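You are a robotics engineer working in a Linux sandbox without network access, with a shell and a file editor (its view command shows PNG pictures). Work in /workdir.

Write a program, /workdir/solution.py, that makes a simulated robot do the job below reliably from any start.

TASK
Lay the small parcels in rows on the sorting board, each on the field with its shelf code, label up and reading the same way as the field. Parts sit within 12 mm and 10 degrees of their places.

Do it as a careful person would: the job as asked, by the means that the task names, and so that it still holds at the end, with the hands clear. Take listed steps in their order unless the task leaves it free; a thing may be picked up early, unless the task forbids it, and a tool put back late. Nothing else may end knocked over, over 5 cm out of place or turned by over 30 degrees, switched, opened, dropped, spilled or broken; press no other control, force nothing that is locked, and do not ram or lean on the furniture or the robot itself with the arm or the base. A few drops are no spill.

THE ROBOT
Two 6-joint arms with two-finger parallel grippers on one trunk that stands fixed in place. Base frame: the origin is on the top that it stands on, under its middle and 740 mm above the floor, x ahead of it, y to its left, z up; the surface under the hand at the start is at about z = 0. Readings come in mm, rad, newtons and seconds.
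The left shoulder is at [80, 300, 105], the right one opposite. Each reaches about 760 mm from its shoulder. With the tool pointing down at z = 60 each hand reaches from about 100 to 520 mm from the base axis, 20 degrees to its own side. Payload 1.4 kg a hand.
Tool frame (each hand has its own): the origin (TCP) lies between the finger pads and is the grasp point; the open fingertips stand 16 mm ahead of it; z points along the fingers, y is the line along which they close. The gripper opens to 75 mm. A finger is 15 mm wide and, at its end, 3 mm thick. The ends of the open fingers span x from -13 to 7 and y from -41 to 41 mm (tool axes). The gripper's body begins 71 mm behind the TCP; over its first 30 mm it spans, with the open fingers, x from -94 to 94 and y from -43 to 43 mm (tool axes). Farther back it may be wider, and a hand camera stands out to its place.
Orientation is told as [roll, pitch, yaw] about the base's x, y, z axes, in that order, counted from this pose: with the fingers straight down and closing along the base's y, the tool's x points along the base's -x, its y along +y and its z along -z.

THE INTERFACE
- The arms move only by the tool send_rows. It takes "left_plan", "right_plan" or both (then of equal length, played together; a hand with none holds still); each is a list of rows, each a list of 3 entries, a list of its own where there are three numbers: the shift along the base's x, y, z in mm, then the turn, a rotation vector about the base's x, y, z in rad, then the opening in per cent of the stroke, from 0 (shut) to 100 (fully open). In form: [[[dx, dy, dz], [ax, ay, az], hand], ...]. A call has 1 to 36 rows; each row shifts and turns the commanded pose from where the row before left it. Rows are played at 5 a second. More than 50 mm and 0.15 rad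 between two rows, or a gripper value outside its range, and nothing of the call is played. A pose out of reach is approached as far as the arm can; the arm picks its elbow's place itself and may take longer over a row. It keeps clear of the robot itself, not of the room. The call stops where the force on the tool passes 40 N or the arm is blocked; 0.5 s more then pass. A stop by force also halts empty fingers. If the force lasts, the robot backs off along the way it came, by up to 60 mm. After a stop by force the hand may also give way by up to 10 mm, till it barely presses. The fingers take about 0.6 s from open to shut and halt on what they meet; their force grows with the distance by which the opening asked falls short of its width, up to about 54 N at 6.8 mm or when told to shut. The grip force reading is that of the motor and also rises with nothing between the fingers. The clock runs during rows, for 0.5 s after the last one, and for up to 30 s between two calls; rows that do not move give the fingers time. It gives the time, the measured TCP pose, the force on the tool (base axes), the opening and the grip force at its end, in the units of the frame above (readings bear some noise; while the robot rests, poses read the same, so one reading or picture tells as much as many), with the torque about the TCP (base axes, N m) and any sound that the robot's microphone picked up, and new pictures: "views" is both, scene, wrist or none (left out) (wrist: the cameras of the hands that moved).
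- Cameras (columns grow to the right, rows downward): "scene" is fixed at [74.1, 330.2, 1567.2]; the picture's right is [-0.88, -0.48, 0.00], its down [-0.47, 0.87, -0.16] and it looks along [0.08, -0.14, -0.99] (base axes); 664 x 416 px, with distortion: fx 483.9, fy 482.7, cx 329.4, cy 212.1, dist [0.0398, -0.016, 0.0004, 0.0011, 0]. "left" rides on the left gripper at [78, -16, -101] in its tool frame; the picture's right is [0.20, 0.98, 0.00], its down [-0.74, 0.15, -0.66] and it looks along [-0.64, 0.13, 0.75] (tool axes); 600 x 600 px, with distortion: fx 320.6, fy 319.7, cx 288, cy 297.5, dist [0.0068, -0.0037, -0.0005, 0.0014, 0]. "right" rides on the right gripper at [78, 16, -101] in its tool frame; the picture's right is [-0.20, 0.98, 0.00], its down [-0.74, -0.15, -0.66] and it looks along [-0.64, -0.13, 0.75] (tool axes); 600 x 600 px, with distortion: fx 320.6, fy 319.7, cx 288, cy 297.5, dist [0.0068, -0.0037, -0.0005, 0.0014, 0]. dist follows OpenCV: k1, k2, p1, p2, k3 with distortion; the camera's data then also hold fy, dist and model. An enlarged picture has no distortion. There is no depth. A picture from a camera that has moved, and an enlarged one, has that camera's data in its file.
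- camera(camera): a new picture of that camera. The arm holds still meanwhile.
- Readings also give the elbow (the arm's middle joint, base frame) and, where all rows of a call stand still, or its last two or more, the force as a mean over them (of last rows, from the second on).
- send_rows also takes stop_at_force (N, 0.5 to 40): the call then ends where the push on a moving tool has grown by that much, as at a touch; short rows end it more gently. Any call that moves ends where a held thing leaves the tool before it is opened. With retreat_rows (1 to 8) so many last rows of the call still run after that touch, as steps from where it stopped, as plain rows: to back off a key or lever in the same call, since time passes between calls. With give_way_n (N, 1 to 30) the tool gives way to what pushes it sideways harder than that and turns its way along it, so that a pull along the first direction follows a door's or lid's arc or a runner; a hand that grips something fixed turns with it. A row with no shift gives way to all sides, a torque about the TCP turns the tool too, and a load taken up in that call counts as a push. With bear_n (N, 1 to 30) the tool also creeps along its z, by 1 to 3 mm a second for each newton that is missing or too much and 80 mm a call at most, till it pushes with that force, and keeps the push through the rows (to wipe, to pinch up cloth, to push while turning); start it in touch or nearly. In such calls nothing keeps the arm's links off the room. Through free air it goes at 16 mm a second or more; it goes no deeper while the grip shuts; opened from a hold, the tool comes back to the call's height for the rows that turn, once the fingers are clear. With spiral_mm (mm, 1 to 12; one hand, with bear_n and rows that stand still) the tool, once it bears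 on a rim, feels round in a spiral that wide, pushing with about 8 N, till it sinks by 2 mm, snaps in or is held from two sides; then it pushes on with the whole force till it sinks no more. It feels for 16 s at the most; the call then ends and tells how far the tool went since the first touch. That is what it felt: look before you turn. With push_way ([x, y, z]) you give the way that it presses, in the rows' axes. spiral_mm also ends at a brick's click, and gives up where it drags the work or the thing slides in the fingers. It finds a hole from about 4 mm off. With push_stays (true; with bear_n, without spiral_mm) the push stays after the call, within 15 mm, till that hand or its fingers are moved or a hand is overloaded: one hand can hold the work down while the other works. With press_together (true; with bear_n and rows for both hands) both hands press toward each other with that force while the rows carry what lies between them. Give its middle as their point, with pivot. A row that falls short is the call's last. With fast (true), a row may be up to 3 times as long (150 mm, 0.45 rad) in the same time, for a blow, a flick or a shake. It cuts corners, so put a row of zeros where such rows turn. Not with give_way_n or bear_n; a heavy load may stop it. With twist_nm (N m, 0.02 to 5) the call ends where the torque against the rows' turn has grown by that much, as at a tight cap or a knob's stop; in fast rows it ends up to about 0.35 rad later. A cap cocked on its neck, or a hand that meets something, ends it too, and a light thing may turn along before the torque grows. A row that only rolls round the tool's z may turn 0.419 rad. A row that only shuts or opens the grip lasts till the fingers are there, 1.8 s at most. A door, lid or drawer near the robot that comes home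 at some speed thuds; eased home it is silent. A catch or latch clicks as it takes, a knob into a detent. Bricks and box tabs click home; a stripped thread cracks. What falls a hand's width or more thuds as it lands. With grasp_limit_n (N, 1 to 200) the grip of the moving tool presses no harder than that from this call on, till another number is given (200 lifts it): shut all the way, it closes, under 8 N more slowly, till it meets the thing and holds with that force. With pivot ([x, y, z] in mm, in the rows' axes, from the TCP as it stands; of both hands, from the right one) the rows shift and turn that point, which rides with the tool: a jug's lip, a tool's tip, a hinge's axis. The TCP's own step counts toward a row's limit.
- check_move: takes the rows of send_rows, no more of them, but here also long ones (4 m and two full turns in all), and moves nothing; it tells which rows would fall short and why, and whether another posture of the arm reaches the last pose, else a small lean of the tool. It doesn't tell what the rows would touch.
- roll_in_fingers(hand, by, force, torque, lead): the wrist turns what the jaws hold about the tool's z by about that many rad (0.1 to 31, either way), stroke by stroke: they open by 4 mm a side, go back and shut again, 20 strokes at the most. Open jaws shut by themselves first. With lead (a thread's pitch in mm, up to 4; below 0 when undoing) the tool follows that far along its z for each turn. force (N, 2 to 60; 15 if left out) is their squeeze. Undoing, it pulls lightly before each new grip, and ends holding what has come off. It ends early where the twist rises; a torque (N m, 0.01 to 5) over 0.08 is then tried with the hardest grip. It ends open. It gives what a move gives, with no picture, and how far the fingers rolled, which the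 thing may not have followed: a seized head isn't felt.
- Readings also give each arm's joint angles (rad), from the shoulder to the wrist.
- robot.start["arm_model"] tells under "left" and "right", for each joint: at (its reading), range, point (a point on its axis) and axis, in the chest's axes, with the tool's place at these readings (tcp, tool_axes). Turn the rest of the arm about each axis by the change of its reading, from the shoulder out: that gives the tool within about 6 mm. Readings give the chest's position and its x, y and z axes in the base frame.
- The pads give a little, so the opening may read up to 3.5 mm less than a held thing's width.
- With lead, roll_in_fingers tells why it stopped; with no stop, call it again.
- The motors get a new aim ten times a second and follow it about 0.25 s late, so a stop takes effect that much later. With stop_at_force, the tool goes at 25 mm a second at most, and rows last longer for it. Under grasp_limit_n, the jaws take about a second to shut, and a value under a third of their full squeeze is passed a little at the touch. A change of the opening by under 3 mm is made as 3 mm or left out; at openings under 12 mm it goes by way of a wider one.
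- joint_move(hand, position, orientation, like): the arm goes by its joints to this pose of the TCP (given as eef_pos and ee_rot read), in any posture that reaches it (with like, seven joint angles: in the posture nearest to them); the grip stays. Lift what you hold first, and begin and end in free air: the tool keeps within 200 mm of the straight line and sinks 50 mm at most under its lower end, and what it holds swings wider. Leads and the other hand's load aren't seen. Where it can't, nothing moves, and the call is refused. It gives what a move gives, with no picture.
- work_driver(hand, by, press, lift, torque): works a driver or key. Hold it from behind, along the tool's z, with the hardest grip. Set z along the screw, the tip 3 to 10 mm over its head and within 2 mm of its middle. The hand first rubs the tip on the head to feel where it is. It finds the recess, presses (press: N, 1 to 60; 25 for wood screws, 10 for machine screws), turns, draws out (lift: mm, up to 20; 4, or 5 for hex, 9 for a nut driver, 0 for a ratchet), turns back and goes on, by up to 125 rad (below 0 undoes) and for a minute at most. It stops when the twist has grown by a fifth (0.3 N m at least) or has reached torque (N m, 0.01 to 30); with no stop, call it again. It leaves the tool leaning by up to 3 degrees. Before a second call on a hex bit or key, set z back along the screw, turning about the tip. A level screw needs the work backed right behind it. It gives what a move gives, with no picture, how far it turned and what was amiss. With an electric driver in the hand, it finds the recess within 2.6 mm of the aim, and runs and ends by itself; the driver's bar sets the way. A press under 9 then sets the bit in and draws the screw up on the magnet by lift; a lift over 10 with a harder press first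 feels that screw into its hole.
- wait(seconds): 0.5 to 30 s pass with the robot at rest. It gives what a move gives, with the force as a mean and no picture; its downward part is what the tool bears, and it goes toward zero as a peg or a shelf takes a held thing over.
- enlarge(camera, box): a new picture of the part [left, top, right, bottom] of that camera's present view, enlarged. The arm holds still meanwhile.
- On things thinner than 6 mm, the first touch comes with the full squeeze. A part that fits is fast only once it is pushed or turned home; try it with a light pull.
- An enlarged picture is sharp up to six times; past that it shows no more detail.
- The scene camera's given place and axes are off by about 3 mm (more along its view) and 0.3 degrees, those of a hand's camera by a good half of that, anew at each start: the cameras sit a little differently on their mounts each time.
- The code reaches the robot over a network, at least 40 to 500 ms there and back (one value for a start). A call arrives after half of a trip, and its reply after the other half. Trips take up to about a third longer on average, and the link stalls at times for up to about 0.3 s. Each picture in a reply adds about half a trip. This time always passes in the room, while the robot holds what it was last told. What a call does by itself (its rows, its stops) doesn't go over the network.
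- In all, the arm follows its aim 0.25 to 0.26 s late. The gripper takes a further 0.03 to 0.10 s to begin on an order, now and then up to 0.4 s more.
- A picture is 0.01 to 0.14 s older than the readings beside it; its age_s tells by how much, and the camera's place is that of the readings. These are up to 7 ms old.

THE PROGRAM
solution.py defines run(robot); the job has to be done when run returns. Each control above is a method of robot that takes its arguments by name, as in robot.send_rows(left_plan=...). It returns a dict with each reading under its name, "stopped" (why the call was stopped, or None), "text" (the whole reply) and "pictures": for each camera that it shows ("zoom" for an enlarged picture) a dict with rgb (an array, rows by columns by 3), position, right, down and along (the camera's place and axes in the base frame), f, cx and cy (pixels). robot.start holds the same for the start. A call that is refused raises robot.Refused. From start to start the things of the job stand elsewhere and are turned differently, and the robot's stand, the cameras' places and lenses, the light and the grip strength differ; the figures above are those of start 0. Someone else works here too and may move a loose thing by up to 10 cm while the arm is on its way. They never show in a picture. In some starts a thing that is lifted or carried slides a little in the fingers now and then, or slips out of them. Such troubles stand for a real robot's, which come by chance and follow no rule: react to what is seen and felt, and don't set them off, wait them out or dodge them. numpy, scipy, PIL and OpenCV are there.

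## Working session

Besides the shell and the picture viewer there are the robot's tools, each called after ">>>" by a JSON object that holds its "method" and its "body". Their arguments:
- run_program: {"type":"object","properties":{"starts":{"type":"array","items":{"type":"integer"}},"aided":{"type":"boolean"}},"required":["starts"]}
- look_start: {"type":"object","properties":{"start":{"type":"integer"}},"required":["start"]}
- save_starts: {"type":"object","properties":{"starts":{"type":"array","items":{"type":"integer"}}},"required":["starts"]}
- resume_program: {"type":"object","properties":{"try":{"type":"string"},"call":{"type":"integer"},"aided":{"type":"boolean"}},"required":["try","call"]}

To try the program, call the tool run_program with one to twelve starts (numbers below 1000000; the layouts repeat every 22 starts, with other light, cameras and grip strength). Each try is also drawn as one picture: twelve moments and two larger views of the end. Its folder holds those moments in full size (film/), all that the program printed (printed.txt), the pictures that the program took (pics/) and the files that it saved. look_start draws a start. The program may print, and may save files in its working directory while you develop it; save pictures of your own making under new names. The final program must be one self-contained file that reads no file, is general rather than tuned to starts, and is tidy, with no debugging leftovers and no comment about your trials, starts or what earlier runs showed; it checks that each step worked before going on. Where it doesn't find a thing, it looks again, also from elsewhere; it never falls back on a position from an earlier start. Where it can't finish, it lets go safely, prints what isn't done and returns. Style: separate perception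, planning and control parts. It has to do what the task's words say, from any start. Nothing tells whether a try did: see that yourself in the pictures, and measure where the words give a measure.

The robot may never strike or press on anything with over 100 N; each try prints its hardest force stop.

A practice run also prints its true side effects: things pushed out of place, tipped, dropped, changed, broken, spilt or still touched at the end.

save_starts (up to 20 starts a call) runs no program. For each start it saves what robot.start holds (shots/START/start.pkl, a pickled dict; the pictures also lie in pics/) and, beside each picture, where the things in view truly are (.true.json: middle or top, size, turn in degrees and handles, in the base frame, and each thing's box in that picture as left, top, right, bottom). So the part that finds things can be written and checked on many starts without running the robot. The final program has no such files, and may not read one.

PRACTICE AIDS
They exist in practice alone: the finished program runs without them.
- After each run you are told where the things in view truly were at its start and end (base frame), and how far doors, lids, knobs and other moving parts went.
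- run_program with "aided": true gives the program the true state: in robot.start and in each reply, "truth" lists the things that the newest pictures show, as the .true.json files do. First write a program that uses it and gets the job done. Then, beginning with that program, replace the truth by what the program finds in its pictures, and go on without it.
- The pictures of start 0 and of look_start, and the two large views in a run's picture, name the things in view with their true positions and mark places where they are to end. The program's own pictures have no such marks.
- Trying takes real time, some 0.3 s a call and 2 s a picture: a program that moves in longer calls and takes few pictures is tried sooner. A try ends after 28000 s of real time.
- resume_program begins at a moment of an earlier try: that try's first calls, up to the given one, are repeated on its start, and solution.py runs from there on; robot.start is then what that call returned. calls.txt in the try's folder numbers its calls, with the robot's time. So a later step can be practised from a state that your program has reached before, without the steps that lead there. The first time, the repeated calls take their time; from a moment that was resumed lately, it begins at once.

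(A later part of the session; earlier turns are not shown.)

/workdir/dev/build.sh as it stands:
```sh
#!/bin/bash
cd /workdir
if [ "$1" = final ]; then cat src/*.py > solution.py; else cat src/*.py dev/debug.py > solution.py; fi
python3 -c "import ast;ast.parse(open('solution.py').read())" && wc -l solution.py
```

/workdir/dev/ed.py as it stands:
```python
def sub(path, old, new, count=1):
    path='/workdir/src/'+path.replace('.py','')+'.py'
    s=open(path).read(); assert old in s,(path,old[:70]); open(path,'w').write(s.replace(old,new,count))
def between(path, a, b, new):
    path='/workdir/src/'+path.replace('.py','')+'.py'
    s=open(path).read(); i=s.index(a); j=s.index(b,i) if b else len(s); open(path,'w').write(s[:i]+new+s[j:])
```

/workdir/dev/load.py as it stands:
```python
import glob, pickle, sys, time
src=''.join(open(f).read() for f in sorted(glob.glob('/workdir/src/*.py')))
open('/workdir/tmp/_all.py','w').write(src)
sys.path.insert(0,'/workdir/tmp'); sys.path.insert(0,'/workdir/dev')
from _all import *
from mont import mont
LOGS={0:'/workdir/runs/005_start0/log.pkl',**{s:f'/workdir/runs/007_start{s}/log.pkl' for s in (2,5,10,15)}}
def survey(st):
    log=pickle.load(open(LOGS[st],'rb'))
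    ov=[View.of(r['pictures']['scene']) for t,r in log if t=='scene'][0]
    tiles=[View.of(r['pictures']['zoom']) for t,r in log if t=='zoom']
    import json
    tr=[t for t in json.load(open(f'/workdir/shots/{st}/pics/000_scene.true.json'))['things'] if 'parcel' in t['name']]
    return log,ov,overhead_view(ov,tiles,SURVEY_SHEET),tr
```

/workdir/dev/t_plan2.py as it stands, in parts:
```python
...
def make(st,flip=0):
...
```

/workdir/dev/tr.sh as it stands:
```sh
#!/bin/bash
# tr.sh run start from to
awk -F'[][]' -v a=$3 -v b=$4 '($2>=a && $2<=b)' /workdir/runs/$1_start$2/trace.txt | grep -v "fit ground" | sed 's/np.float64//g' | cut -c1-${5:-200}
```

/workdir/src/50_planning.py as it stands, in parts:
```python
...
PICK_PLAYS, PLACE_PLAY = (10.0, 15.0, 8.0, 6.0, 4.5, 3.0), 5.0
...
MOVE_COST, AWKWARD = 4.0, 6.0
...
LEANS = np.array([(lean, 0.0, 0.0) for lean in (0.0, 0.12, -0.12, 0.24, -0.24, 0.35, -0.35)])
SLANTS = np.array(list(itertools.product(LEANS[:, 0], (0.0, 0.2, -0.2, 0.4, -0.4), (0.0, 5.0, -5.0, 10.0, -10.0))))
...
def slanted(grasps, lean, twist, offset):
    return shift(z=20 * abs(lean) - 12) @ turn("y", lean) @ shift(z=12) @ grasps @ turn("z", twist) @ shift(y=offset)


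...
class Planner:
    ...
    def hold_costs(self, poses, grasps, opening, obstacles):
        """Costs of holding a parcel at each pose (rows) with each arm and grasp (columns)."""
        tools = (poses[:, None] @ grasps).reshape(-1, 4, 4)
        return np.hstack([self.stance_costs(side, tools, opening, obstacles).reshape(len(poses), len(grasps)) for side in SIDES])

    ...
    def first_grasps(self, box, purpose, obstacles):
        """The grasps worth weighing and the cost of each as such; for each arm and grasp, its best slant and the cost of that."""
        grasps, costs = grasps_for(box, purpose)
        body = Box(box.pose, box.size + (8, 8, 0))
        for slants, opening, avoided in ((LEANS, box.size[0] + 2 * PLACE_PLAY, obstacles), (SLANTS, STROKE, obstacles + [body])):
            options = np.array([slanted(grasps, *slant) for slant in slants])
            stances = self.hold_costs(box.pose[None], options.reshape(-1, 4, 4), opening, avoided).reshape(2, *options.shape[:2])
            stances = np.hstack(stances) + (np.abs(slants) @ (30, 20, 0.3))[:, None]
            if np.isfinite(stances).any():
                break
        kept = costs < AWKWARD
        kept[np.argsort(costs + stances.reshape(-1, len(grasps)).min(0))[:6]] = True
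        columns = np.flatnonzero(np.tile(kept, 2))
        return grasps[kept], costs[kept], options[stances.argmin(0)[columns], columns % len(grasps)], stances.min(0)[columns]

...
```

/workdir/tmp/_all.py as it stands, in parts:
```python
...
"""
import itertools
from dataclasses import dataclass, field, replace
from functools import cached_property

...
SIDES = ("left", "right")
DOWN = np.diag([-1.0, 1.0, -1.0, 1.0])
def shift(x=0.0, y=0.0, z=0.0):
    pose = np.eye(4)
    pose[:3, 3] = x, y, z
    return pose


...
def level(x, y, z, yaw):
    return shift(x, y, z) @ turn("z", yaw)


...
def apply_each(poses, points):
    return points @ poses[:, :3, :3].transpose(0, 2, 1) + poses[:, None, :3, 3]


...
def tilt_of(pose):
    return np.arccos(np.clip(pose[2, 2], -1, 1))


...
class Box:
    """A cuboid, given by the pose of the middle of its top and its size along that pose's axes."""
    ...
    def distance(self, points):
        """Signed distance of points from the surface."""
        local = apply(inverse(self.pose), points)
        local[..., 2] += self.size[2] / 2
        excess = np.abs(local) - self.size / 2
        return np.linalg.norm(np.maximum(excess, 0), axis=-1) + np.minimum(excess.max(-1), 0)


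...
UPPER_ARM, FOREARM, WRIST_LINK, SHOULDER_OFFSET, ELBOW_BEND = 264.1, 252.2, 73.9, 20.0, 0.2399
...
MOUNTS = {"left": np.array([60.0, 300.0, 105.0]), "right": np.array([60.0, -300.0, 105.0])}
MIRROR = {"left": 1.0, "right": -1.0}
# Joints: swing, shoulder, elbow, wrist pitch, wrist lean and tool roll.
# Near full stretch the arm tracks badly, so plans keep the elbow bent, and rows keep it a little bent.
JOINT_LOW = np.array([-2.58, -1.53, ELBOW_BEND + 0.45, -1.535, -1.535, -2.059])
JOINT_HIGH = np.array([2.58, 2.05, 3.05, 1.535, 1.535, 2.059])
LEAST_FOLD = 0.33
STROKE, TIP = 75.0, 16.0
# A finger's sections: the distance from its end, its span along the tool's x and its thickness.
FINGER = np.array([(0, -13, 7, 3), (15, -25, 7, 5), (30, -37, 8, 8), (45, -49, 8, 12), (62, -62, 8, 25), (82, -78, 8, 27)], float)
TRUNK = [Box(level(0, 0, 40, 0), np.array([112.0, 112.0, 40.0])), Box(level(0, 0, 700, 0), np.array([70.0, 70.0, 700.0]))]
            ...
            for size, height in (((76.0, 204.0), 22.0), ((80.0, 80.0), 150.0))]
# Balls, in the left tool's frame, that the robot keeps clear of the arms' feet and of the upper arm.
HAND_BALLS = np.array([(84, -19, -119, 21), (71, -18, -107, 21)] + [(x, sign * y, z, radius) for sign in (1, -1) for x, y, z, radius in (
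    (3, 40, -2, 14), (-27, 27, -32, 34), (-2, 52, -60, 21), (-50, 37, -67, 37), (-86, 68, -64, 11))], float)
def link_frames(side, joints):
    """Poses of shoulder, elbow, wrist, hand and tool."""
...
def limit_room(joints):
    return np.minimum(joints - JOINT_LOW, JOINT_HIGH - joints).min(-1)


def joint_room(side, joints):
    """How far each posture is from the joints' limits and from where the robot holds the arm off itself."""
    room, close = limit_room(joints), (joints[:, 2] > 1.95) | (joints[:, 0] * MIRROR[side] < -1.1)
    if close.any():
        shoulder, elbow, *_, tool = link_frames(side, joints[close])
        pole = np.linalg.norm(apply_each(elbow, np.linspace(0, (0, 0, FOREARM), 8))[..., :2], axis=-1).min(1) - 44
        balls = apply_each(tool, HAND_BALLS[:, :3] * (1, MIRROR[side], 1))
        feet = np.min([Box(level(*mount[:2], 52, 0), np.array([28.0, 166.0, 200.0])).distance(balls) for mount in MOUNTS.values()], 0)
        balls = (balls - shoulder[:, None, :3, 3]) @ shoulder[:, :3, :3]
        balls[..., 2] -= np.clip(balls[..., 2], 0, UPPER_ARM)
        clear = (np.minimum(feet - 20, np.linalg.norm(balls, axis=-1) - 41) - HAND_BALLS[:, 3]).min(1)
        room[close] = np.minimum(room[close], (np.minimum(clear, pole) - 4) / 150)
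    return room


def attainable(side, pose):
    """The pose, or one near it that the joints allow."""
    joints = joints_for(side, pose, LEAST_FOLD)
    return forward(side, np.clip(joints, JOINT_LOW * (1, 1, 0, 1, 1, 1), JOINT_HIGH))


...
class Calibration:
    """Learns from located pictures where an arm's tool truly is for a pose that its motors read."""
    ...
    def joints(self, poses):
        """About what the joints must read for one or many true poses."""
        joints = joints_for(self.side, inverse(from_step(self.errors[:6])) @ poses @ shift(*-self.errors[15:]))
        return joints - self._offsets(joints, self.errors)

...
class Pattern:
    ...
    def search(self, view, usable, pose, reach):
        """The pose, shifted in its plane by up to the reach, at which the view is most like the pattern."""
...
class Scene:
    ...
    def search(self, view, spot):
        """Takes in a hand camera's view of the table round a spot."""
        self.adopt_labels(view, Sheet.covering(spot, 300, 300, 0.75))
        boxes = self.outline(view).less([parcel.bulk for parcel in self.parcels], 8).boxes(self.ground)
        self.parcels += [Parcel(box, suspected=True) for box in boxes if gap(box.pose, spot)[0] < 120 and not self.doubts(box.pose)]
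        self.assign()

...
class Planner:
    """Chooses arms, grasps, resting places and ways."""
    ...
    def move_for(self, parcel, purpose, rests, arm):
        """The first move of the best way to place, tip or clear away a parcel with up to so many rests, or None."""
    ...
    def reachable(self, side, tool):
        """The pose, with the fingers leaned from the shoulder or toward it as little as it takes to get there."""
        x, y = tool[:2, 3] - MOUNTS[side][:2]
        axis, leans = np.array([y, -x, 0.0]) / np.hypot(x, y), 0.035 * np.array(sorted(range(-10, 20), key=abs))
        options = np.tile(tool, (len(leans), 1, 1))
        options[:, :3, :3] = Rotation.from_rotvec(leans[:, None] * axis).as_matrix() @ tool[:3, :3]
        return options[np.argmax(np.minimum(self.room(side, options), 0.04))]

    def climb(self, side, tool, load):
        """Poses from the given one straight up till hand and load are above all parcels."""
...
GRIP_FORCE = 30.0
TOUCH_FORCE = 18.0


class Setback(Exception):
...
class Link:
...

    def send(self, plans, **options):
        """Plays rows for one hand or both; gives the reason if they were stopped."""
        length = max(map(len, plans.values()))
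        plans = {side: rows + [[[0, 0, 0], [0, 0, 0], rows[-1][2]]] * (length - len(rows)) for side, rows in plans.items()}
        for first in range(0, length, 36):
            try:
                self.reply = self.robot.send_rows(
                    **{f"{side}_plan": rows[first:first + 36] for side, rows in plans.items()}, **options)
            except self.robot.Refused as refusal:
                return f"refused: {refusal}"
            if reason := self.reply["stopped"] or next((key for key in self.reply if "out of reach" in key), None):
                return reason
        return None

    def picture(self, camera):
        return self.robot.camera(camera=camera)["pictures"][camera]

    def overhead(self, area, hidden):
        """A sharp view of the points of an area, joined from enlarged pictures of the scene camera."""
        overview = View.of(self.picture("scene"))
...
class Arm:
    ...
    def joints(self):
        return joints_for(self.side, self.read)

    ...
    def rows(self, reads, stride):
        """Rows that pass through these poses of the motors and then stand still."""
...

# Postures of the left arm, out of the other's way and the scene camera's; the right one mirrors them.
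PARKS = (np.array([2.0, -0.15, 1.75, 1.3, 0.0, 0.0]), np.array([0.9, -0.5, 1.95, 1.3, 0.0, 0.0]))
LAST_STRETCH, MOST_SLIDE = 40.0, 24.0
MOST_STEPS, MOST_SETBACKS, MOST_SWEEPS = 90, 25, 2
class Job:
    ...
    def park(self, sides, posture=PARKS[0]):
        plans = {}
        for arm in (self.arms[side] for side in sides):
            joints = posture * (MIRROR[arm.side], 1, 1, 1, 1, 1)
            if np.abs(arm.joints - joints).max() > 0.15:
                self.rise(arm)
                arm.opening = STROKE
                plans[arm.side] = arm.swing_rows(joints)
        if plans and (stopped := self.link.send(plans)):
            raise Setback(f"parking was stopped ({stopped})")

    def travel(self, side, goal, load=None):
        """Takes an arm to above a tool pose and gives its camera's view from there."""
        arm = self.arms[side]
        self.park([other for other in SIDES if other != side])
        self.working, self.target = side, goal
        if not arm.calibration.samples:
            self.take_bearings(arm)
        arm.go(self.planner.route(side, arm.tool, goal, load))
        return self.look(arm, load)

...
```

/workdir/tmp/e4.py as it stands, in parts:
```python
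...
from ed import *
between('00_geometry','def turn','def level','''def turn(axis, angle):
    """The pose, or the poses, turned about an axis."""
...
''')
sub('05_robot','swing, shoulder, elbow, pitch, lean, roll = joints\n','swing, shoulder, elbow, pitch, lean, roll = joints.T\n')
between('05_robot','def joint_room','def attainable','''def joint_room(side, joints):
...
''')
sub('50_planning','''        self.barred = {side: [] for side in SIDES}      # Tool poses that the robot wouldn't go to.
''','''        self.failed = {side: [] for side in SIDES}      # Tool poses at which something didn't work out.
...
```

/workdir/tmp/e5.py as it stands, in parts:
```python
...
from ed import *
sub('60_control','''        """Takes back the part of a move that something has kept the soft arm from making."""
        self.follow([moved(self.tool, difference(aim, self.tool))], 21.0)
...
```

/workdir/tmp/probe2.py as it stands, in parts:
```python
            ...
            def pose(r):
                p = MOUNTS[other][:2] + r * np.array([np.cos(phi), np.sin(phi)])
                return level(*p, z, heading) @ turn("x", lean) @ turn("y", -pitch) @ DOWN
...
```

```bash
cd /workdir && cat dev/ed.py && python3 - <<'EOF'
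import sys; sys.path.insert(0,'dev')
from ed import *
sub('05_robot','''LEAST_FOLD = 0.33
''','''LEAST_FOLD = 0.33
# Postures of the left arm, out of the other's way and the scene camera's; the right one mirrors them.
PARKS = (np.array([2.0, 0.15, 1.35, 1.3, 0.0, 0.0]), np.array([0.9, -0.5, 1.95, 1.3, 0.0, 0.0]))
''')
sub('70_job','''# Postures of the left arm, out of the other's way and the scene camera's; the right one mirrors them.
PARKS = (np.array([2.0, -0.15, 1.75, 1.3, 0.0, 0.0]), np.array([0.9, -0.5, 1.95, 1.3, 0.0, 0.0]))
''','')
sub('05_robot','keeps clear of the arms\' feet and of the upper arm.','keeps clear of the arms\' feet and of the upper arms.')
between('05_robot','def joint_room(side, joints):','def attainable(','''def mirrored(side, posture):
    return posture * (MIRROR[side], 1, 1, 1, 1, 1)


def joint_room(side, joints):
    """How far each posture is from the joints' limits and from where the robot holds the arm off itself."""
    room, close = limit_room(joints), (joints[:, 2] > 1.95) | (joints[:, 0] * MIRROR[side] < -1.1)
    if close.any():
        shoulder, elbow, *_, tool = link_frames(side, joints[close])
        pole = np.linalg.norm(apply_each(elbow, np.linspace(0, (0, 0, FOREARM), 8))[..., :2], axis=-1).min(1) - 44
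        balls = apply_each(tool, HAND_BALLS[:, :3] * (1, MIRROR[side], 1))
        gaps = [Box(level(*mount[:2], 52, 0), np.array([28.0, 166.0, 200.0])).distance(balls) - 20 for mount in MOUNTS.values()]
        for frame in (shoulder, link_frames(OTHER[side], mirrored(OTHER[side], PARKS[0])[None])[0]):
            local = (balls - frame[:, None, :3, 3]) @ frame[:, :3, :3]
            local[..., 2] -= np.clip(local[..., 2], 0, UPPER_ARM)
            gaps.append(np.linalg.norm(local, axis=-1) - 41)
        clear = (np.min(gaps, 0) - HAND_BALLS[:, 3]).min(1)
        room[close] = np.minimum(room[close], (np.minimum(clear, pole) - 4) / 150)
    return room


''')
sub('05_robot','''MIRROR = {"left": 1.0, "right": -1.0}
''','''MIRROR = {"left": 1.0, "right": -1.0}
OTHER = {"left": "right", "right": "left"}
''')
sub('05_robot','''JOINT_LOW = np.array([-2.58, -1.53, ELBOW_BEND + 0.45, -1.535, -1.535, -2.059])
JOINT_HIGH = np.array([2.58, 2.05, 3.05, 1.535, 1.535, 2.059])''','''JOINT_LOW = np.array([-2.58, -1.53, ELBOW_BEND + 0.45, -1.53, -1.53, -2.05])
JOINT_HIGH = np.array([2.58, 2.05, 3.05, 1.53, 1.53, 2.05])''')
sub('70_job','joints = posture * (MIRROR[arm.side], 1, 1, 1, 1, 1)','joints = mirrored(arm.side, posture)')
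sub('70_job','self.park([other for other in SIDES if other != side])','self.park([OTHER[side]])')
between('50_planning','        for slants, opening, avoided in ((LEANS','        kept = costs < AWKWARD','''        options, stances = [], []
        for slants, opening, avoided in ((LEANS, box.size[0] + 2 * PLACE_PLAY, obstacles), (SLANTS, STROKE, obstacles + [body])):
            options.append(np.array([slanted(grasps, *slant) for slant in slants]))
            by_arm = self.hold_costs(box.pose[None], options[-1].reshape(-1, 4, 4), opening, avoided).reshape(2, len(slants), -1)
            stances.append(np.hstack(by_arm) + (np.abs(slants) @ (30, 20, 0.3))[:, None])
            if (stances[0] + np.tile(costs, 2)).min() < 2 * AWKWARD:
                break
        options, stances = np.vstack(options), np.vstack(stances)
''')
EOF
grep -n "def first_grasps" -A22 src/50_planning.py; python3 dev/t_plan2.py 17 13
```

```text
def sub(path, old, new, count=1):
    path='/workdir/src/'+path.replace('.py','')+'.py'
    s=open(path).read(); assert old in s,(path,old[:70]); open(path,'w').write(s.replace(old,new,count))
def between(path, a, b, new):
    path='/workdir/src/'+path.replace('.py','')+'.py'
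    s=open(path).read(); i=s.index(a); j=s.index(b,i) if b else len(s); open(path,'w').write(s[:i]+new+s[j:])
145:    def first_grasps(self, box, purpose, obstacles):
146-        """The grasps worth weighing and the cost of each as such; for each arm and grasp, its best slant and the cost of that."""
147-        grasps, costs = grasps_for(box, purpose)
148-        body = Box(box.pose, box.size + (8, 8, 0))
149-        options, stances = [], []
150-        for slants, opening, avoided in ((LEANS, box.size[0] + 2 * PLACE_PLAY, obstacles), (SLANTS, STROKE, obstacles + [body])):
151-            options.append(np.array([slanted(grasps, *slant) for slant in slants]))
152-            by_arm = self.hold_costs(box.pose[None], options[-1].reshape(-1, 4, 4), opening, avoided).reshape(2, len(slants), -1)
153-            stances.append(np.hstack(by_arm) + (np.abs(slants) @ (30, 20, 0.3))[:, None])
154-            if (stances[0] + np.tile(costs, 2)).min() < 2 * AWKWARD:
155-                break
156-        options, stances = np.vstack(options), np.vstack(stances)
157-        kept = costs < AWKWARD
158-        kept[np.argsort(costs + stances.reshape(-1, len(grasps)).min(0))[:6]] = True
159-        columns = np.flatnonzero(np.tile(kept, 2))
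160-        return grasps[kept], costs[kept], options[stances.argmin(0)[columns], columns % len(grasps)], stances.min(0)[columns]
161-
162-    def move_for(self, parcel, purpose, rests, arm):
163-        """The first move of the best way to place, tip or clear away a parcel with up to so many rests, or None."""
164-        box, obstacles = parcel.box, self.obstacles(parcel)
165-        grasps, grasp_costs, slants, slant_costs = self.first_grasps(box, purpose, obstacles)
166-        goals, goal_costs = self.goals(parcel, obstacles, purpose)
167-        if not len(goals) or np.isinf(slant_costs).all():
17 yc -168.0 12 moves 17 left [] t 22 8-4Rt0/5 11-2Rt0/6 11-2Rp0/4 11-1Rp0/6 11-3Rp20/6 8-2Rp0/5 8-1Lr0/11 8-1Rp0/6 11-4Rr10/11 11-4Rp0/4 8-3Rp40/35 8-6Rp0/4 8-4Lp10/6 11-5Lr10/10 11-5Rp0/5 11-6Rp10/5 8-5Lp0/5
13 yc -170.0 12 moves 17 left [] t 15 8-4Rt0/5 11-2Lt10/6 11-2Rp10/6 11-1Rp0/5 11-3Rp10/5 8-2Rp0/5 8-1Lr0/11 8-1Rp0/5 8-3Lr0/10 8-3Rp0/5 11-4Rp0/7 8-6Rp0/4 8-4Lp10/6 11-5Lr10/10 11-5Rp0/5 11-6Rp17/12 8-5Lp0/5
```

```bash
cd /workdir && cat > tmp/q4.py <<'EOF'
import sys; sys.path.insert(0,'/workdir/dev')
from t_plan2 import *
np.set_printoptions(precision=3,suppress=True,linewidth=200)
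sc,yc=make(17); p=[p for p in sc.parcels if p.k==2][0]; sc.parcels=[p]
for dx in (0,-5,5,10):
  p.box.pose=level(152+dx,321,54,np.radians(-172))
  pl=Planner(sc,{s:Calibration(s) for s in SIDES})
  for k in range(5):
    t=time.time(); m=pl.move_for(p,'place',2,None)
    if m is None: print('none'); break
    tool=p.box.pose@m.grasp
    over=pl.reachable(m.side,shift(z=40)@tool); up=pl.climb(m.side,tool,None)
    print(dx,m.side,m.purpose,'cost %.1f'%m.cost,m.grasp[:3,3].round(1),'tilt %.0f'%np.degrees(tilt_of(tool@DOWN)),'closing',m.grasp[:3,1].round(2),'room',pl.room(m.side,np.array([tool,over]+up[1:])),'t %.1f'%(time.time()-t))
    pl.failed[m.side].append(tool)
EOF
python3 tmp/q4.py
```

```text
0 right place cost 35.3 [-9.8 33.5 -0.3] tilt 40 closing [ 0.98 -0.15  0.13] room [0.063 0.051 0.075 0.051 0.054 0.116] t 3.0
0 left rest cost 39.6 [-12.8 -32.    3.1] tilt 24 closing [0.97 0.   0.24] room [0.058 0.011 0.03  0.011 0.013 0.017 0.026] t 2.7
0 left rest cost 40.7 [-13.9 -32.    3.8] tilt 20 closing [0.94 0.   0.34] room [0.053 0.016 0.032 0.016 0.019 0.024] t 2.9
0 left rest cost 40.9 [-12.9 -11.2   3.4] tilt 22 closing [ 0.84 -0.38  0.38] room [0.053 0.016 0.034 0.016 0.02  0.024] t 2.8
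0 right place cost 41.3 [-9.8 33.5 -0.3] tilt 40 closing [ 0.98 -0.15  0.13] room [0.063 0.051 0.075 0.051 0.054 0.116] t 2.8
-5 right place cost 38.8 [-9.2 35.  -1.5] tilt 40 closing [ 0.92 -0.3   0.25] room [0.075 0.087 0.075 0.087 0.089 0.13 ] t 2.8
-5 left rest cost 44.5 [-13.7 -30.    3.9] tilt 20 closing [ 0.92 -0.2   0.34] room [0.055 0.017 0.035 0.017 0.018 0.024] t 2.7
-5 right place cost 44.8 [-9.2 35.  -1.5] tilt 40 closing [ 0.92 -0.3   0.25] room [0.075 0.087 0.075 0.087 0.089 0.13 ] t 2.8
-5 left rest cost 47.8 [-13.9 -30.1   4.5] tilt 28 closing [ 0.94 -0.19  0.27] room [0.058 0.004 0.023 0.004 0.008 0.01 ] t 2.6
-5 left rest cost 50.5 [-13.7 -30.    3.9] tilt 20 closing [ 0.92 -0.2   0.34] room [0.055 0.017 0.035 0.017 0.018 0.024] t 2.8
5 right rest cost 30.2 [ -4.9  32.8 -13.6] tilt 40 closing [ 0.98 -0.15  0.13] room [0.056 0.08  0.067 0.08  0.097 0.116] t 2.6
5 left rest cost 34.2 [-13.9 -15.    3.8] tilt 22 closing [0.94 0.   0.34] room [0.053 0.008 0.026 0.008 0.014 0.018] t 2.7
5 left rest cost 34.3 [ -9.2 -28.3 -11.7] tilt 20 closing [ 0.92 -0.37 -0.13] room [0.054 0.076 0.076 0.076 0.046 0.044 0.04 ] t 2.6
5 left rest cost 35.2 [ -4.1 -13.1  -7.2] tilt 22 closing [ 0.89 -0.38  0.25] room [ 0.057 -0.002  0.027 -0.002 -0.012  0.001] t 2.7
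5 right rest cost 36.2 [ -4.9  32.8 -13.6] tilt 40 closing [ 0.98 -0.15  0.13] room [0.056 0.08  0.067 0.08  0.097 0.116] t 2.7
10 right rest cost 27.5 [ -0.  32. -13.] tilt 40 closing [ 0.98 -0.15  0.13] room [0.056 0.08  0.067 0.08  0.097 0.116] t 2.7
10 left rest cost 28.8 [ -9.1 -15.   -9.4] tilt 28 closing [0.94 0.   0.34] room [0.057 0.021 0.042 0.021 0.012 0.025] t 2.8
10 left rest cost 29.9 [  0.2 -15.   -8.2] tilt 24 closing [ 0.93 -0.37  0.09] room [ 0.052  0.003  0.039  0.003 -0.004  0.019  0.022] t 2.7
10 left rest cost 31.9 [-13.9  -0.    3.8] tilt 20 closing [0.94 0.   0.34] room [0.055 0.018 0.036 0.018 0.023] t 2.8
10 left rest cost 33.3 [-13.9  15.    3.8] tilt 20 closing [-0.94  0.   -0.34] room [0.056 0.018 0.037 0.018 0.023] t 2.8
```

```bash
cd /workdir && python3 - <<'EOF'
import sys; sys.path.insert(0,'dev')
from ed import *
between('60_control','    def send(self, plans, **options):','    def picture(','''    def send(self, plans, **options):
        """Plays rows for one hand or both, going on after a row that only just falls short. Gives the reason of a stop."""
        length, played, lack = max(map(len, plans.values())), 0, 0.0
        plans = {side: rows + [[[0, 0, 0], [0, 0, 0], rows[-1][2]]] * (length - len(rows)) for side, rows in plans.items()}
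        while played < length:
            try:
                self.reply = self.robot.send_rows(
                    **{f"{side}_plan": rows[played:played + MOST_ROWS] for side, rows in plans.items()}, **options)
            except self.robot.Refused as refusal:
                return f"refused: {refusal}"
            if self.reply["stopped"]:
                return self.reply["stopped"]
            short = re.search(r"out of reach.*?row (\\d+):.*?short by ([\\d.]+) mm", self.reply["text"])
            played, lack = (played + int(short[1]), lack + float(short[2])) if short else (played + MOST_ROWS, lack)
            if lack > MOST_LACK:
                return "out of reach"
        return None

''')
sub('60_control','''TOUCH_FORCE = 18.0
''','''TOUCH_FORCE = 18.0
MOST_ROWS, MOST_LACK = 36, 12.0
''')
sub('00_geometry','import itertools\n','import itertools\nimport re\n')
EOF
grep -h -o "out of reach[^}]*" runs/009_*/trace.txt runs/011_*/trace.txt runs/012_*/trace.txt | grep -v "as far as the arm can)" | sed 's/[0-9]\+/N/g' | sort | uniq -c; python3 - <<'EOF'
import re
t="left_elbow: [61.9, 302.1, 368.1]\nleft hand out of reach, approached as far as the arm can: row 1 (row 1: joint 4 at its end (1 is at the shoulder); short by 4.0 mm and 0.017 rad)\nright_eef_pos: [-43.0, -519.7, 171.8]"
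print(re.search(r"out of reach.*?row (\d+):.*?short by ([\d.]+) mm", t).groups())
EOF
for s in 30 26 83; do grep -E "SETBACK" runs/012_start$s/trace.txt | cut -c1-120; done
```

```text
     13 out of reach, approached as far as the arm can': "row N (row N: the arm would meet the robot's body; short by N.N mm and N.N rad)"
      4 out of reach, approached as far as the arm can': 'row N (row N: joint N at its end (N is at the shoulder); short by N.N mm and N.N rad)'
      4 out of reach, approached as far as the arm can': 'row N (row N: the arm would meet the other arm; short by N.N mm and N.N rad)'
      3 out of reach, approached as far as the arm can': 'row N (row N: the arm would meet the other arm; short by N.N mm and N.N rad)', 'stops so far': N
('1', '4.0')
[158] SETBACK the left arm didn't get through (stopped in row 4 (left hand): the held thing left the tool; the commanded
[228] SETBACK the right arm didn't get through (stopped in row 6 (right hand): the held thing left the tool; the command
[87] SETBACK a parcel isn't where it was expected
[91] SETBACK a parcel has moved from under the hand
```

```bash
cd /workdir && python3 - <<'EOF'
import sys; sys.path.insert(0,'dev')
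from ed import *
between('60_control','            short = re.search(','        return None\n\n    def picture','''            if "out of reach" not in self.reply["text"]:
                played += MOST_ROWS
                continue
            short = re.search(r"row (\\d+):.*?short by ([\\d.]+) mm", self.reply["text"])
            if short is None or (lack := lack + float(short[2])) > MOST_LACK:
                return "out of reach"
            played += int(short[1])
''')
EOF
dev/tr.sh 012 30 153 158 200; dev/tr.sh 012 30 222 228 200; dev/tr.sh 012 26 85 87 200;  dev/tr.sh 012 83 86 91 200
```

```text
[153]    rows l 5 t=326.4 F [0.2, 0.0, 1.5] w 74.5 0.0  
[153]    -> (379.8,71.2,70.0 y0.0 t0.0) err [ 0.7 -1.1  4.8] [-0.3 -0.2 -0.2]
[154]      fit label ag 0.95 area 1.00 [ 0.1 -0.  -0.2] [ 0.1 -0.1  0.1]
[154]    sight (379.9,71.2,35.4 y-44.4 t0.0) true 11-5 [377.0, 66.0, 21.0] y-45.0 t0
[155]    rows l 9 t=329.5 F [0.0, -0.2, 0.9] w 74.5 0.0  
[155]    -> (379.9,71.2,29.8 y0.0 t0.0) err [-0.4 -0.2 -0.7] [-0.   0.3 -0.2]
[156]      fit label ag 0.93 area 1.00 [0.4 0.2 0.1] [ 0.3  0.1 -0.1]
[156]    sight (380.3,71.5,35.5 y-44.5 t0.0) true 11-5 [377.0, 66.0, 21.0] y-45.0 t0
[157]    rows l 1 t=331.5 F [0.5, -0.4, 0.1] w 51.5 29.1  
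[157]   held (0.9,0.0,-8.7 y90.0 t0.3) [52.  97.2 30.5] place to (379.3,241.7,35.6 y90.1 t0.0)
[158]    rows l 23 t=334.2 F [4.6, -4.4, 1.5] w 0.0 38.3 stopped in row 4 (left hand): the held thing left the tool; the commanded pose is now the measured one 
[158]    -> (380.2,241.7,99.8 y0.1 t0.3) err [  -1.  -169.3   -5.3] [  -0.4    0.9 -134.7]
[158] SETBACK the left arm didn't get through (stopped in row 4 (left hand): the held thing left the tool; the commanded pose is now the measured one)
[222]    located r (238.4,-140.3,120.5 y102.9 t0.5) miss [0.2 1.4 0.1] [ 0.1  0.1 -0.2]
[222]      fit label ag 0.93 area 1.00 [0.2 1.3 0.5] [ 0.7 -0.2  0. ]
[222]   examine 11-1 -> ('(239.8,-140.7,31.7 y180.0 t0.0)', [48.0, 99.6, 31.7], [(28, '11-1'), (25, '11-4')]) true 11-1 [235.0, -147.0, 17.0] y180.0 t0
[223]    rows r 5 t=463.6 F [-1.8, -0.4, 0.2] w 68.5 0.0  
[223]    -> (239.8,-140.7,65.0 y0.0 t0.0) err [0.4 0.2 1. ] [0.2 0.2 0.5]
[224]      fit label ag 0.91 area 1.00 [ 0.2 -0.7  0.3] [ 0.5 -0.5 -0.2]
[224]    sight (240.0,-141.4,31.9 y179.7 t0.0) true 11-1 [235.0, -147.0, 17.0] y180.0 t0
[225]    rows r 9 t=466.6 F [-0.4, -0.1, 1.2] w 68.5 0.1  
[225]    -> (240.0,-141.4,25.3 y0.0 t0.0) err [ 0.2  0.1 -0.3] [-0.1 -0.1  0.3]
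[226]      fit label ag 0.84 area 1.00 [-0.8  0.4  0.1] [ 0.6 -0.2  0.1]
[226]    sight (239.3,-141.1,32.1 y179.8 t0.0) true 11-1 [235.0, -147.0, 17.0] y180.0 t0
[227]    rows r 1 t=468.6 F [-0.3, 0.1, 0.6] w 47.5 29.2  
[227]   held (-0.4,0.0,-8.5 y90.0 t0.3) [48.  99.6 32.1] place to (379.9,-41.7,36.7 y90.1 t0.0)
[228]    rows r 19 t=471.6 F [-0.3, 0.8, 0.5] w 0.0 0.0 stopped in row 6 (right hand): the held thing left the tool; the commanded pose is now the measured one 
[228]    -> (379.5,-41.7,108.4 y89.1 t1.8) err [-137.3  -98.6   -2.2] [-2.3  0.1 88.8]
[228] SETBACK the right arm didn't get through (stopped in row 6 (right hand): the held thing left the tool; the commanded pose is now the measured one)
[85]    located r (370.0,-344.5,110.4 y-108.3 t0.8) miss [ 0.2 -1.2  0.2] [ 0.  -0.1 -0.1]
[85]      fit label ag 0.97 area 1.00 [ 0.5 -0.9 -0.7] [-0.4  0.1  0.2]
[85]   examine 11-1 -> ('(375.0,-349.1,38.4 y90.5 t0.0)', [48.0, 99.4, 33.4], [(27, '11-1'), (24, '11-4')]) true 11-1 [375.0, -349.0, 22.0] y90.0 t0
[85] MOVE 11-2 place right place from (276.3,-7.7,50.0 y-89.3 t0.0) to (375.8,-277.1,50.0 y90.2 t0.0) grasp (0.0,-15.0,-13.0 y-90.0 t10.0) cost 7.4 real 320
[86]    rows r 36 t=185.1 F [1.3, 0.1, -0.1] w 75.0 0.1  
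[86]    -> (261.3,-7.9,116.0 y-179.3 t10.0) err [ 4.  -0.3  1.6] [-0.4  0.7 -0.5]
[87]    located r (264.5,-10.1,116.7 y175.6 t8.8) miss [-0.8 -1.9 -0.9] [ 0.   0.4 -0.4]
[87]      fit label ag 0.18 area 1.00 [-0.4  3.4  6.5] [ 0.2 -1.5  2.2]
[87]      fit label ag 0.30 area 1.00 [ 1.  -3.3  8.9] [1.5 2.1 4.3]
[87]   examine 11-2 -> None true 11-2 [331.0, -56.0, 28.0] y-90.0 t0
[87] SETBACK a parcel isn't where it was expected
[86]    rows l 2 t=179.0 F [-1.6, 2.6, -0.9] w 58.3 0.1  
[86]    -> (380.2,-34.0,117.5 y63.3 t4.8) err [ 0.1 -0.4  6. ] [-0.8 -0.6 -0. ]
[87]    rows l 34 t=186.4 F [-0.4, 1.9, 1.3] w 75.1 0.0  
[88]    rows r 26 t=192.3 F [-5.6, -4.5, -2.8] w 74.5 0.2  
[88]    -> (381.2,-36.4,115.0 y44.7 t10.0) err [-0.4 -0.6  1.5] [ 0.3 -0.2 -0.2]
[89]    located r (379.4,-38.4,117.1 y45.8 t10.6) miss [-1.3 -1.4  0.6] [ 0.1 -0.1 -0.1]
[89]      fit label ag 0.94 area 1.00 [ 0.9  0.9 -0.2] [ 0.6 -0.1 -0.1]
[89]   examine 11-1 -> ('(382.0,-35.5,36.6 y134.6 t0.0)', [48.0, 100.5, 31.6], [(28, '11-1'), (25, '11-4')]) true 11-1 [389.0, -40.0, 22.0] y135.0 t0
[90]    rows r 5 t=194.4 F [3.0, 1.8, 0.9] w 69.7 0.2  
[90]    -> (382.0,-35.5,70.0 y44.6 t10.0) err [ 0.3 -1.2 -0.8] [-0.   0.2 -0.1]
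[91]      fit label ag 0.11 area 1.00 [1.5 4.  2.6] [-0.4 -1.7  3.5]
[91]      fit label ag 0.11 area 1.00 [-2.1 -1.   4.9] [-0.  -1.  -0.1]
[91] SETBACK a parcel has moved from under the hand
```

```bash
cd /workdir && dev/build.sh && python3 -c "import solution"; rm -f trace.txt
```

```text
2244 solution.py
```

>>> {"method": "run_program", "body": {"starts": [39,105,127,149,23,24,27,28], "aided": true}}

```text
start 39: the program ran to its end; ended at 655 s after 324 calls; force stops 0; side effects: none; picture: runs/014_start39/film.png
truly, at the start (base frame, mm): small parcel middle [373.0, 88.0, 25.0], turned 102.0 degrees; small parcel middle [183.0, -631.0, 21.0], turned -47.0 degrees; small parcel middle [152.0, 321.0, 27.0], turned -172.0 degrees; small parcel middle [407.0, -424.0, 27.0], turned -88.0 degrees; small parcel middle [397.0, 222.0, 23.0], turned 9.0 degrees; small parcel middle [402.0, -536.0, 20.0], turned 101.0 degrees; small parcel middle [205.0, 183.0, 17.0], turned -78.0 degrees; small parcel middle [144.0, 89.0, 27.0], turned 76.0 degrees; small parcel middle [419.0, -665.0, 19.0], turned 41.0 degrees; small parcel middle [149.0, -429.0, 24.0], turned -153.0 degrees; small parcel middle [370.0, 361.0, 16.0], turned -110.0 degrees; small parcel middle [261.0, -471.0, 22.0], turned 77.0 degrees; star plate middle [275.0, 695.0, 11.0], turned 90.0 degrees
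truly, at the end (base frame, mm): small parcel middle [234.0, -349.0, 30.0], turned 90.0 degrees; small parcel middle [236.0, -278.0, 26.0], turned 91.0 degrees; small parcel middle [235.0, -207.0, 32.0], turned 90.0 degrees; small parcel middle [233.0, -135.0, 23.0], turned 90.0 degrees; small parcel middle [234.0, -62.0, 28.0], turned 90.0 degrees; small parcel middle [237.0, 10.0, 25.0], turned 89.0 degrees; small parcel middle [375.0, -349.0, 22.0], turned 90.0 degrees; small parcel middle [376.0, -277.0, 28.0], turned 90.0 degrees; small parcel middle [373.0, -204.0, 24.0], turned 90.0 degrees; small parcel middle [375.0, -134.0, 29.0], turned 90.0 degrees; small parcel middle [377.0, -62.0, 21.0], turned 90.0 degrees; small parcel middle [374.0, 8.0, 27.0], turned 91.0 degrees; star plate middle [275.0, 695.0, 11.0], turned 90.0 degrees; trolley wheel middle [215.0, 835.0, 14.0], turned 90.0 degrees
Every parcel lies on its field.

start 105: the program ran to its end; ended at 529 s after 268 calls; force stops 0; side effects: rows parcel is still touched; picture: runs/014_start105/film.png
truly, at the start (base frame, mm): small parcel middle [373.0, 88.0, 25.0], turned 102.0 degrees; small parcel middle [183.0, -631.0, 21.0], turned -47.0 degrees; small parcel middle [152.0, 321.0, 27.0], turned -172.0 degrees; small parcel middle [407.0, -424.0, 27.0], turned -88.0 degrees; small parcel middle [397.0, 222.0, 23.0], turned 9.0 degrees; small parcel middle [402.0, -536.0, 20.0], turned 101.0 degrees; small parcel middle [205.0, 183.0, 17.0], turned -78.0 degrees; small parcel middle [144.0, 89.0, 27.0], turned 76.0 degrees; small parcel middle [419.0, -665.0, 19.0], turned 41.0 degrees; small parcel middle [149.0, -429.0, 24.0], turned -153.0 degrees; small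 parcel middle [370.0, 361.0, 16.0], turned -110.0 degrees; small parcel middle [261.0, -471.0, 22.0], turned 77.0 degrees; star plate middle [275.0, 695.0, 11.0], turned 90.0 degrees
truly, at the end (base frame, mm): small parcel middle [237.0, -346.0, 30.0], turned 90.0 degrees; small parcel middle [236.0, -276.0, 26.0], turned 91.0 degrees; small parcel middle [148.0, 312.0, 34.0], turned -177.0 degrees; small parcel middle [234.0, -135.0, 23.0], turned 90.0 degrees; small parcel middle [397.0, 222.0, 23.0], turned 9.0 degrees; small parcel middle [402.0, -536.0, 20.0], turned 101.0 degrees; small parcel middle [375.0, -348.0, 22.0], turned 90.0 degrees; small parcel middle [320.0, -64.0, 28.0], turned -93.0 degrees; small parcel middle [377.0, -206.0, 24.0], turned 90.0 degrees; small parcel middle [373.0, -136.0, 29.0], turned 90.0 degrees; small parcel middle [370.0, 361.0, 16.0], turned -110.0 degrees; small parcel middle [261.0, -471.0, 22.0], turned 77.0 degrees; star plate middle [275.0, 695.0, 11.0], turned 90.0 degrees
Looking again: a parcel has moved from under the hand.
Looking again: the fingers can't get down beside a parcel.
Looking again: the left arm didn't get through (out of reach).
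Looking again: the left arm didn't get through (out of reach).
Looking again: the left arm didn't get through (out of reach).
Looking again: the left arm didn't get through (out of reach).
Looking again: the left arm didn't get through (out of reach).
Looking again: the left arm didn't get through (out of reach).
Looking again: the left arm didn't get through (out of reach).
Looking again: the left arm didn't get through (out of reach).
Looking again: the left arm didn't get through (out of reach).
Looking again: the left arm didn't get through (out of reach).
Looking again: the left arm didn't get through (out of reach).
Looking again: the left arm didn't get through (out of reach).
Looking again: the left arm didn't get through (out of reach).
Looking again: the left arm didn't get through (out of reach).
Looking again: the left arm didn't get through (out of reach).
Looking again: the left arm didn't get through (out of reach).
Looking again: the left arm didn't get through (out of reach).
Looking again: the left arm didn't get through (out of reach).
Looking again: the left arm didn't get through (out of reach).
Looking again: the left arm didn't get through (out of reach).
Looking again: the left arm didn't get through (out of reach).
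Looking again: the left arm didn't get through (out of reach).
Looking again: the left arm didn't get through (out of reach).
The arms aren't parked: the left arm didn't get through (out of reach).
Not done: 11-2, 11-5, 11-6, 8-3, 8-5, 8-6.

start 127: the program ran to its end; ended at 750 s after 366 calls; force stops 0; side effects: none; picture: runs/014_start127/film.png
truly, at the start (base frame, mm): small parcel middle [373.0, 88.0, 25.0], turned 102.0 degrees; small parcel middle [183.0, -631.0, 21.0], turned -47.0 degrees; small parcel middle [152.0, 321.0, 27.0], turned -172.0 degrees; small parcel middle [407.0, -424.0, 27.0], turned -88.0 degrees; small parcel middle [397.0, 222.0, 23.0], turned 9.0 degrees; small parcel middle [402.0, -536.0, 20.0], turned 101.0 degrees; small parcel middle [205.0, 183.0, 17.0], turned -78.0 degrees; small parcel middle [144.0, 89.0, 27.0], turned 76.0 degrees; small parcel middle [419.0, -665.0, 19.0], turned 41.0 degrees; small parcel middle [149.0, -429.0, 24.0], turned -153.0 degrees; small parcel middle [370.0, 361.0, 16.0], turned -110.0 degrees; small parcel middle [261.0, -471.0, 22.0], turned 77.0 degrees
truly, at the end (base frame, mm): small parcel middle [237.0, -347.0, 30.0], turned 90.0 degrees; small parcel middle [238.0, -278.0, 26.0], turned 91.0 degrees; small parcel middle [235.0, -206.0, 32.0], turned 90.0 degrees; small parcel middle [234.0, -134.0, 23.0], turned 90.0 degrees; small parcel middle [236.0, -61.0, 28.0], turned 90.0 degrees; small parcel middle [232.0, 8.0, 25.0], turned 91.0 degrees; small parcel middle [377.0, -347.0, 22.0], turned 90.0 degrees; small parcel middle [377.0, -277.0, 28.0], turned 90.0 degrees; small parcel middle [377.0, -205.0, 24.0], turned 90.0 degrees; small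 parcel middle [376.0, -136.0, 29.0], turned 89.0 degrees; small parcel middle [376.0, -63.0, 21.0], turned 90.0 degrees; small parcel middle [374.0, 8.0, 27.0], turned 91.0 degrees
Looking again: the right arm didn't get through (stopped in row 5 (right hand): the held thing left the tool; the commanded pose is now the measured one).
Every parcel lies on its field.

start 149: the program ran to its end; ended at 890 s after 400 calls; force stops 0; side effects: none; picture: runs/014_start149/film.png
truly, at the start (base frame, mm): small parcel middle [373.0, 88.0, 25.0], turned 102.0 degrees; small parcel middle [183.0, -631.0, 21.0], turned -47.0 degrees; small parcel middle [152.0, 321.0, 27.0], turned -172.0 degrees; small parcel middle [407.0, -424.0, 27.0], turned -88.0 degrees; small parcel middle [397.0, 222.0, 23.0], turned 9.0 degrees; small parcel middle [402.0, -536.0, 20.0], turned 101.0 degrees; small parcel middle [205.0, 183.0, 17.0], turned -78.0 degrees; small parcel middle [144.0, 89.0, 27.0], turned 76.0 degrees; small parcel middle [419.0, -665.0, 19.0], turned 41.0 degrees; small parcel middle [149.0, -429.0, 24.0], turned -153.0 degrees; small parcel middle [370.0, 361.0, 16.0], turned -110.0 degrees; small parcel middle [261.0, -471.0, 22.0], turned 77.0 degrees; star plate middle [275.0, 695.0, 11.0], turned 90.0 degrees
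truly, at the end (base frame, mm): small parcel middle [237.0, -350.0, 30.0], turned 90.0 degrees; small parcel middle [236.0, -276.0, 26.0], turned 90.0 degrees; small parcel middle [234.0, -204.0, 32.0], turned 89.0 degrees; small parcel middle [231.0, -136.0, 23.0], turned 90.0 degrees; small parcel middle [247.0, -62.0, 28.0], turned 90.0 degrees; small parcel middle [236.0, 9.0, 25.0], turned 90.0 degrees; small parcel middle [379.0, -349.0, 22.0], turned 91.0 degrees; small parcel middle [377.0, -276.0, 28.0], turned 90.0 degrees; small parcel middle [374.0, -206.0, 24.0], turned 90.0 degrees; small parcel middle [375.0, -136.0, 29.0], turned 90.0 degrees; small parcel middle [378.0, -64.0, 21.0], turned 90.0 degrees; small parcel middle [375.0, 10.0, 27.0], turned 89.0 degrees; star plate middle [275.0, 695.0, 11.0], turned 90.0 degrees; trolley wheel middle [215.0, 835.0, 14.0], turned 90.0 degrees
Looking again: the fingers didn't close on the parcel.
Looking again: the right arm didn't get through (stopped in row 14 (right hand): the held thing left the tool; the commanded pose is now the measured one).
Every parcel lies on its field.

start 23: the program ran to its end; ended at 779 s after 385 calls; force stops 0; side effects: none; picture: runs/014_start23/film.png
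truly, at the start (base frame, mm): small parcel middle [424.0, 212.0, 25.0], turned 93.0 degrees; small parcel middle [119.0, -572.0, 21.0], turned 162.0 degrees; small parcel middle [201.0, 426.0, 27.0], turned 89.0 degrees; small parcel middle [331.0, -325.0, 27.0], turned -83.0 degrees; small parcel middle [384.0, 284.0, 23.0], turned -88.0 degrees; small parcel middle [414.0, -396.0, 20.0], turned 88.0 degrees; small parcel middle [247.0, 325.0, 17.0], turned 52.0 degrees; small parcel middle [171.0, 203.0, 27.0], turned 63.0 degrees; small parcel middle [370.0, -527.0, 19.0], turned -147.0 degrees; small parcel middle [268.0, -423.0, 24.0], turned -165.0 degrees; small parcel middle [419.0, 376.0, 16.0], turned -82.0 degrees; small parcel middle [225.0, -575.0, 22.0], turned -10.0 degrees
truly, at the end (base frame, mm): small parcel middle [237.0, -247.0, 30.0], turned 90.0 degrees; small parcel middle [236.0, -176.0, 26.0], turned 90.0 degrees; small parcel middle [236.0, -106.0, 32.0], turned 90.0 degrees; small parcel middle [234.0, -35.0, 23.0], turned 90.0 degrees; small parcel middle [235.0, 37.0, 28.0], turned 89.0 degrees; small parcel middle [234.0, 108.0, 25.0], turned 90.0 degrees; small parcel middle [377.0, -247.0, 22.0], turned 91.0 degrees; small parcel middle [376.0, -177.0, 28.0], turned 90.0 degrees; small parcel middle [376.0, -105.0, 24.0], turned 90.0 degrees; small parcel middle [376.0, -34.0, 29.0], turned 91.0 degrees; small parcel middle [376.0, 36.0, 21.0], turned 90.0 degrees; small parcel middle [374.0, 109.0, 27.0], turned 90.0 degrees; star plate middle [275.0, 795.0, 11.0], turned 90.0 degrees
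Every parcel lies on its field.

start 24: the program ran to its end; ended at 786 s after 333 calls; force stops 0; side effects: none; picture: runs/014_start24/film.png
truly, at the start (base frame, mm): small parcel middle [388.0, 89.0, 25.0], turned 105.0 degrees; small parcel middle [70.0, -497.0, 21.0], turned 151.0 degrees; small parcel middle [214.0, 305.0, 27.0], turned 93.0 degrees; small parcel middle [429.0, -457.0, 27.0], turned -76.0 degrees; small parcel middle [373.0, 177.0, 23.0], turned -100.0 degrees; small parcel middle [323.0, -471.0, 20.0], turned -162.0 degrees; small parcel middle [180.0, 205.0, 17.0], turned 68.0 degrees; small parcel middle [216.0, 93.0, 27.0], turned 83.0 degrees; small parcel middle [439.0, -675.0, 19.0], turned -153.0 degrees; small parcel middle [198.0, -486.0, 24.0], turned 164.0 degrees; small parcel middle [339.0, 330.0, 16.0], turned 118.0 degrees; small parcel middle [264.0, -701.0, 22.0], turned 104.0 degrees; star plate middle [275.0, 695.0, 11.0], turned 90.0 degrees
truly, at the end (base frame, mm): small parcel middle [236.0, -348.0, 30.0], turned 90.0 degrees; small parcel middle [236.0, -279.0, 26.0], turned 90.0 degrees; small parcel middle [236.0, -205.0, 32.0], turned 90.0 degrees; small parcel middle [235.0, -134.0, 23.0], turned 90.0 degrees; small parcel middle [234.0, -59.0, 28.0], turned 90.0 degrees; small parcel middle [237.0, 11.0, 25.0], turned 90.0 degrees; small parcel middle [375.0, -347.0, 22.0], turned 91.0 degrees; small parcel middle [377.0, -278.0, 28.0], turned 89.0 degrees; small parcel middle [376.0, -207.0, 24.0], turned 90.0 degrees; small parcel middle [376.0, -133.0, 29.0], turned 90.0 degrees; small parcel middle [376.0, -63.0, 21.0], turned 90.0 degrees; small parcel middle [376.0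, 8.0, 27.0], turned 90.0 degrees; star plate middle [275.0, 695.0, 11.0], turned 90.0 degrees; trolley wheel middle [215.0, 835.0, 14.0], turned 90.0 degrees
Looking again: a parcel has moved from under the hand.
Every parcel lies on its field.

start 27: the program ran to its end; ended at 678 s after 346 calls; force stops 0; side effects: none; picture: runs/014_start27/film.png
truly, at the start (base frame, mm): small parcel middle [408.0, 561.0, 25.0], turned 107.0 degrees; small parcel middle [198.0, -169.0, 21.0], turned 33.0 degrees; small parcel middle [339.0, 766.0, 27.0], turned -68.0 degrees; small parcel middle [428.0, -61.0, 27.0], turned -122.0 degrees; small parcel middle [189.0, 748.0, 23.0], turned 103.0 degrees; small parcel middle [202.0, -303.0, 20.0], turned -119.0 degrees; small parcel middle [72.0, 531.0, 17.0], turned -11.0 degrees; small parcel middle [250.0, 485.0, 27.0], turned -146.0 degrees; small parcel middle [416.0, -174.0, 19.0], turned -62.0 degrees; small parcel middle [218.0, -44.0, 24.0], turned -75.0 degrees; small parcel middle [445.0, 689.0, 16.0], turned 4.0 degrees; small parcel middle [381.0, -286.0, 22.0], turned 36.0 degrees
truly, at the end (base frame, mm): small parcel middle [237.0, 54.0, 30.0], turned 90.0 degrees; small parcel middle [236.0, 122.0, 26.0], turned 90.0 degrees; small parcel middle [234.0, 197.0, 32.0], turned 89.0 degrees; small parcel middle [238.0, 266.0, 23.0], turned 91.0 degrees; small parcel middle [237.0, 335.0, 28.0], turned 90.0 degrees; small parcel middle [236.0, 410.0, 25.0], turned 90.0 degrees; small parcel middle [377.0, 55.0, 22.0], turned 90.0 degrees; small parcel middle [374.0, 124.0, 28.0], turned 90.0 degrees; small parcel middle [377.0, 196.0, 24.0], turned 90.0 degrees; small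 parcel middle [378.0, 267.0, 29.0], turned 91.0 degrees; small parcel middle [375.0, 338.0, 21.0], turned 90.0 degrees; small parcel middle [375.0, 408.0, 27.0], turned 89.0 degrees
Every parcel lies on its field.

start 28: the program ran to its end; ended at 741 s after 378 calls; force stops 0; side effects: none; picture: runs/014_start28/film.png
truly, at the start (base frame, mm): small parcel middle [381.0, 118.0, 25.0], turned -89.0 degrees; small parcel middle [253.0, -608.0, 21.0], turned 90.0 degrees; small parcel middle [181.0, 321.0, 27.0], turned -13.0 degrees; small parcel middle [400.0, -438.0, 27.0], turned -180.0 degrees; small parcel middle [347.0, 201.0, 23.0], turned -86.0 degrees; small parcel middle [415.0, -534.0, 20.0], turned 98.0 degrees; small parcel middle [46.0, 143.0, 17.0], turned -107.0 degrees; small parcel middle [187.0, 82.0, 27.0], turned 55.0 degrees; small parcel middle [418.0, -648.0, 19.0], turned -163.0 degrees; small parcel middle [259.0, -431.0, 24.0], turned -74.0 degrees; small parcel middle [341.0, 327.0, 16.0], turned -23.0 degrees; small parcel middle [191.0, -521.0, 22.0], turned 104.0 degrees
truly, at the end (base frame, mm): small parcel middle [236.0, -348.0, 30.0], turned 90.0 degrees; small parcel middle [238.0, -276.0, 26.0], turned 90.0 degrees; small parcel middle [234.0, -207.0, 32.0], turned 90.0 degrees; small parcel middle [235.0, -133.0, 23.0], turned 90.0 degrees; small parcel middle [235.0, -67.0, 28.0], turned 90.0 degrees; small parcel middle [237.0, 9.0, 25.0], turned 91.0 degrees; small parcel middle [377.0, -348.0, 22.0], turned 90.0 degrees; small parcel middle [376.0, -277.0, 28.0], turned 89.0 degrees; small parcel middle [377.0, -206.0, 24.0], turned 90.0 degrees; small parcel middle [374.0,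 -135.0, 29.0], turned 90.0 degrees; small parcel middle [379.0, -62.0, 21.0], turned 90.0 degrees; small parcel middle [374.0, 8.0, 27.0], turned 90.0 degrees
Looking again: the left arm didn't get through (stopped in row 4 (left hand): the held thing left the tool; the commanded pose is now the measured one).
Looking again: the left arm didn't get through (stopped in row 5 (left hand): the held thing left the tool; the commanded pose is now the measured one).
Every parcel lies on its field.
```

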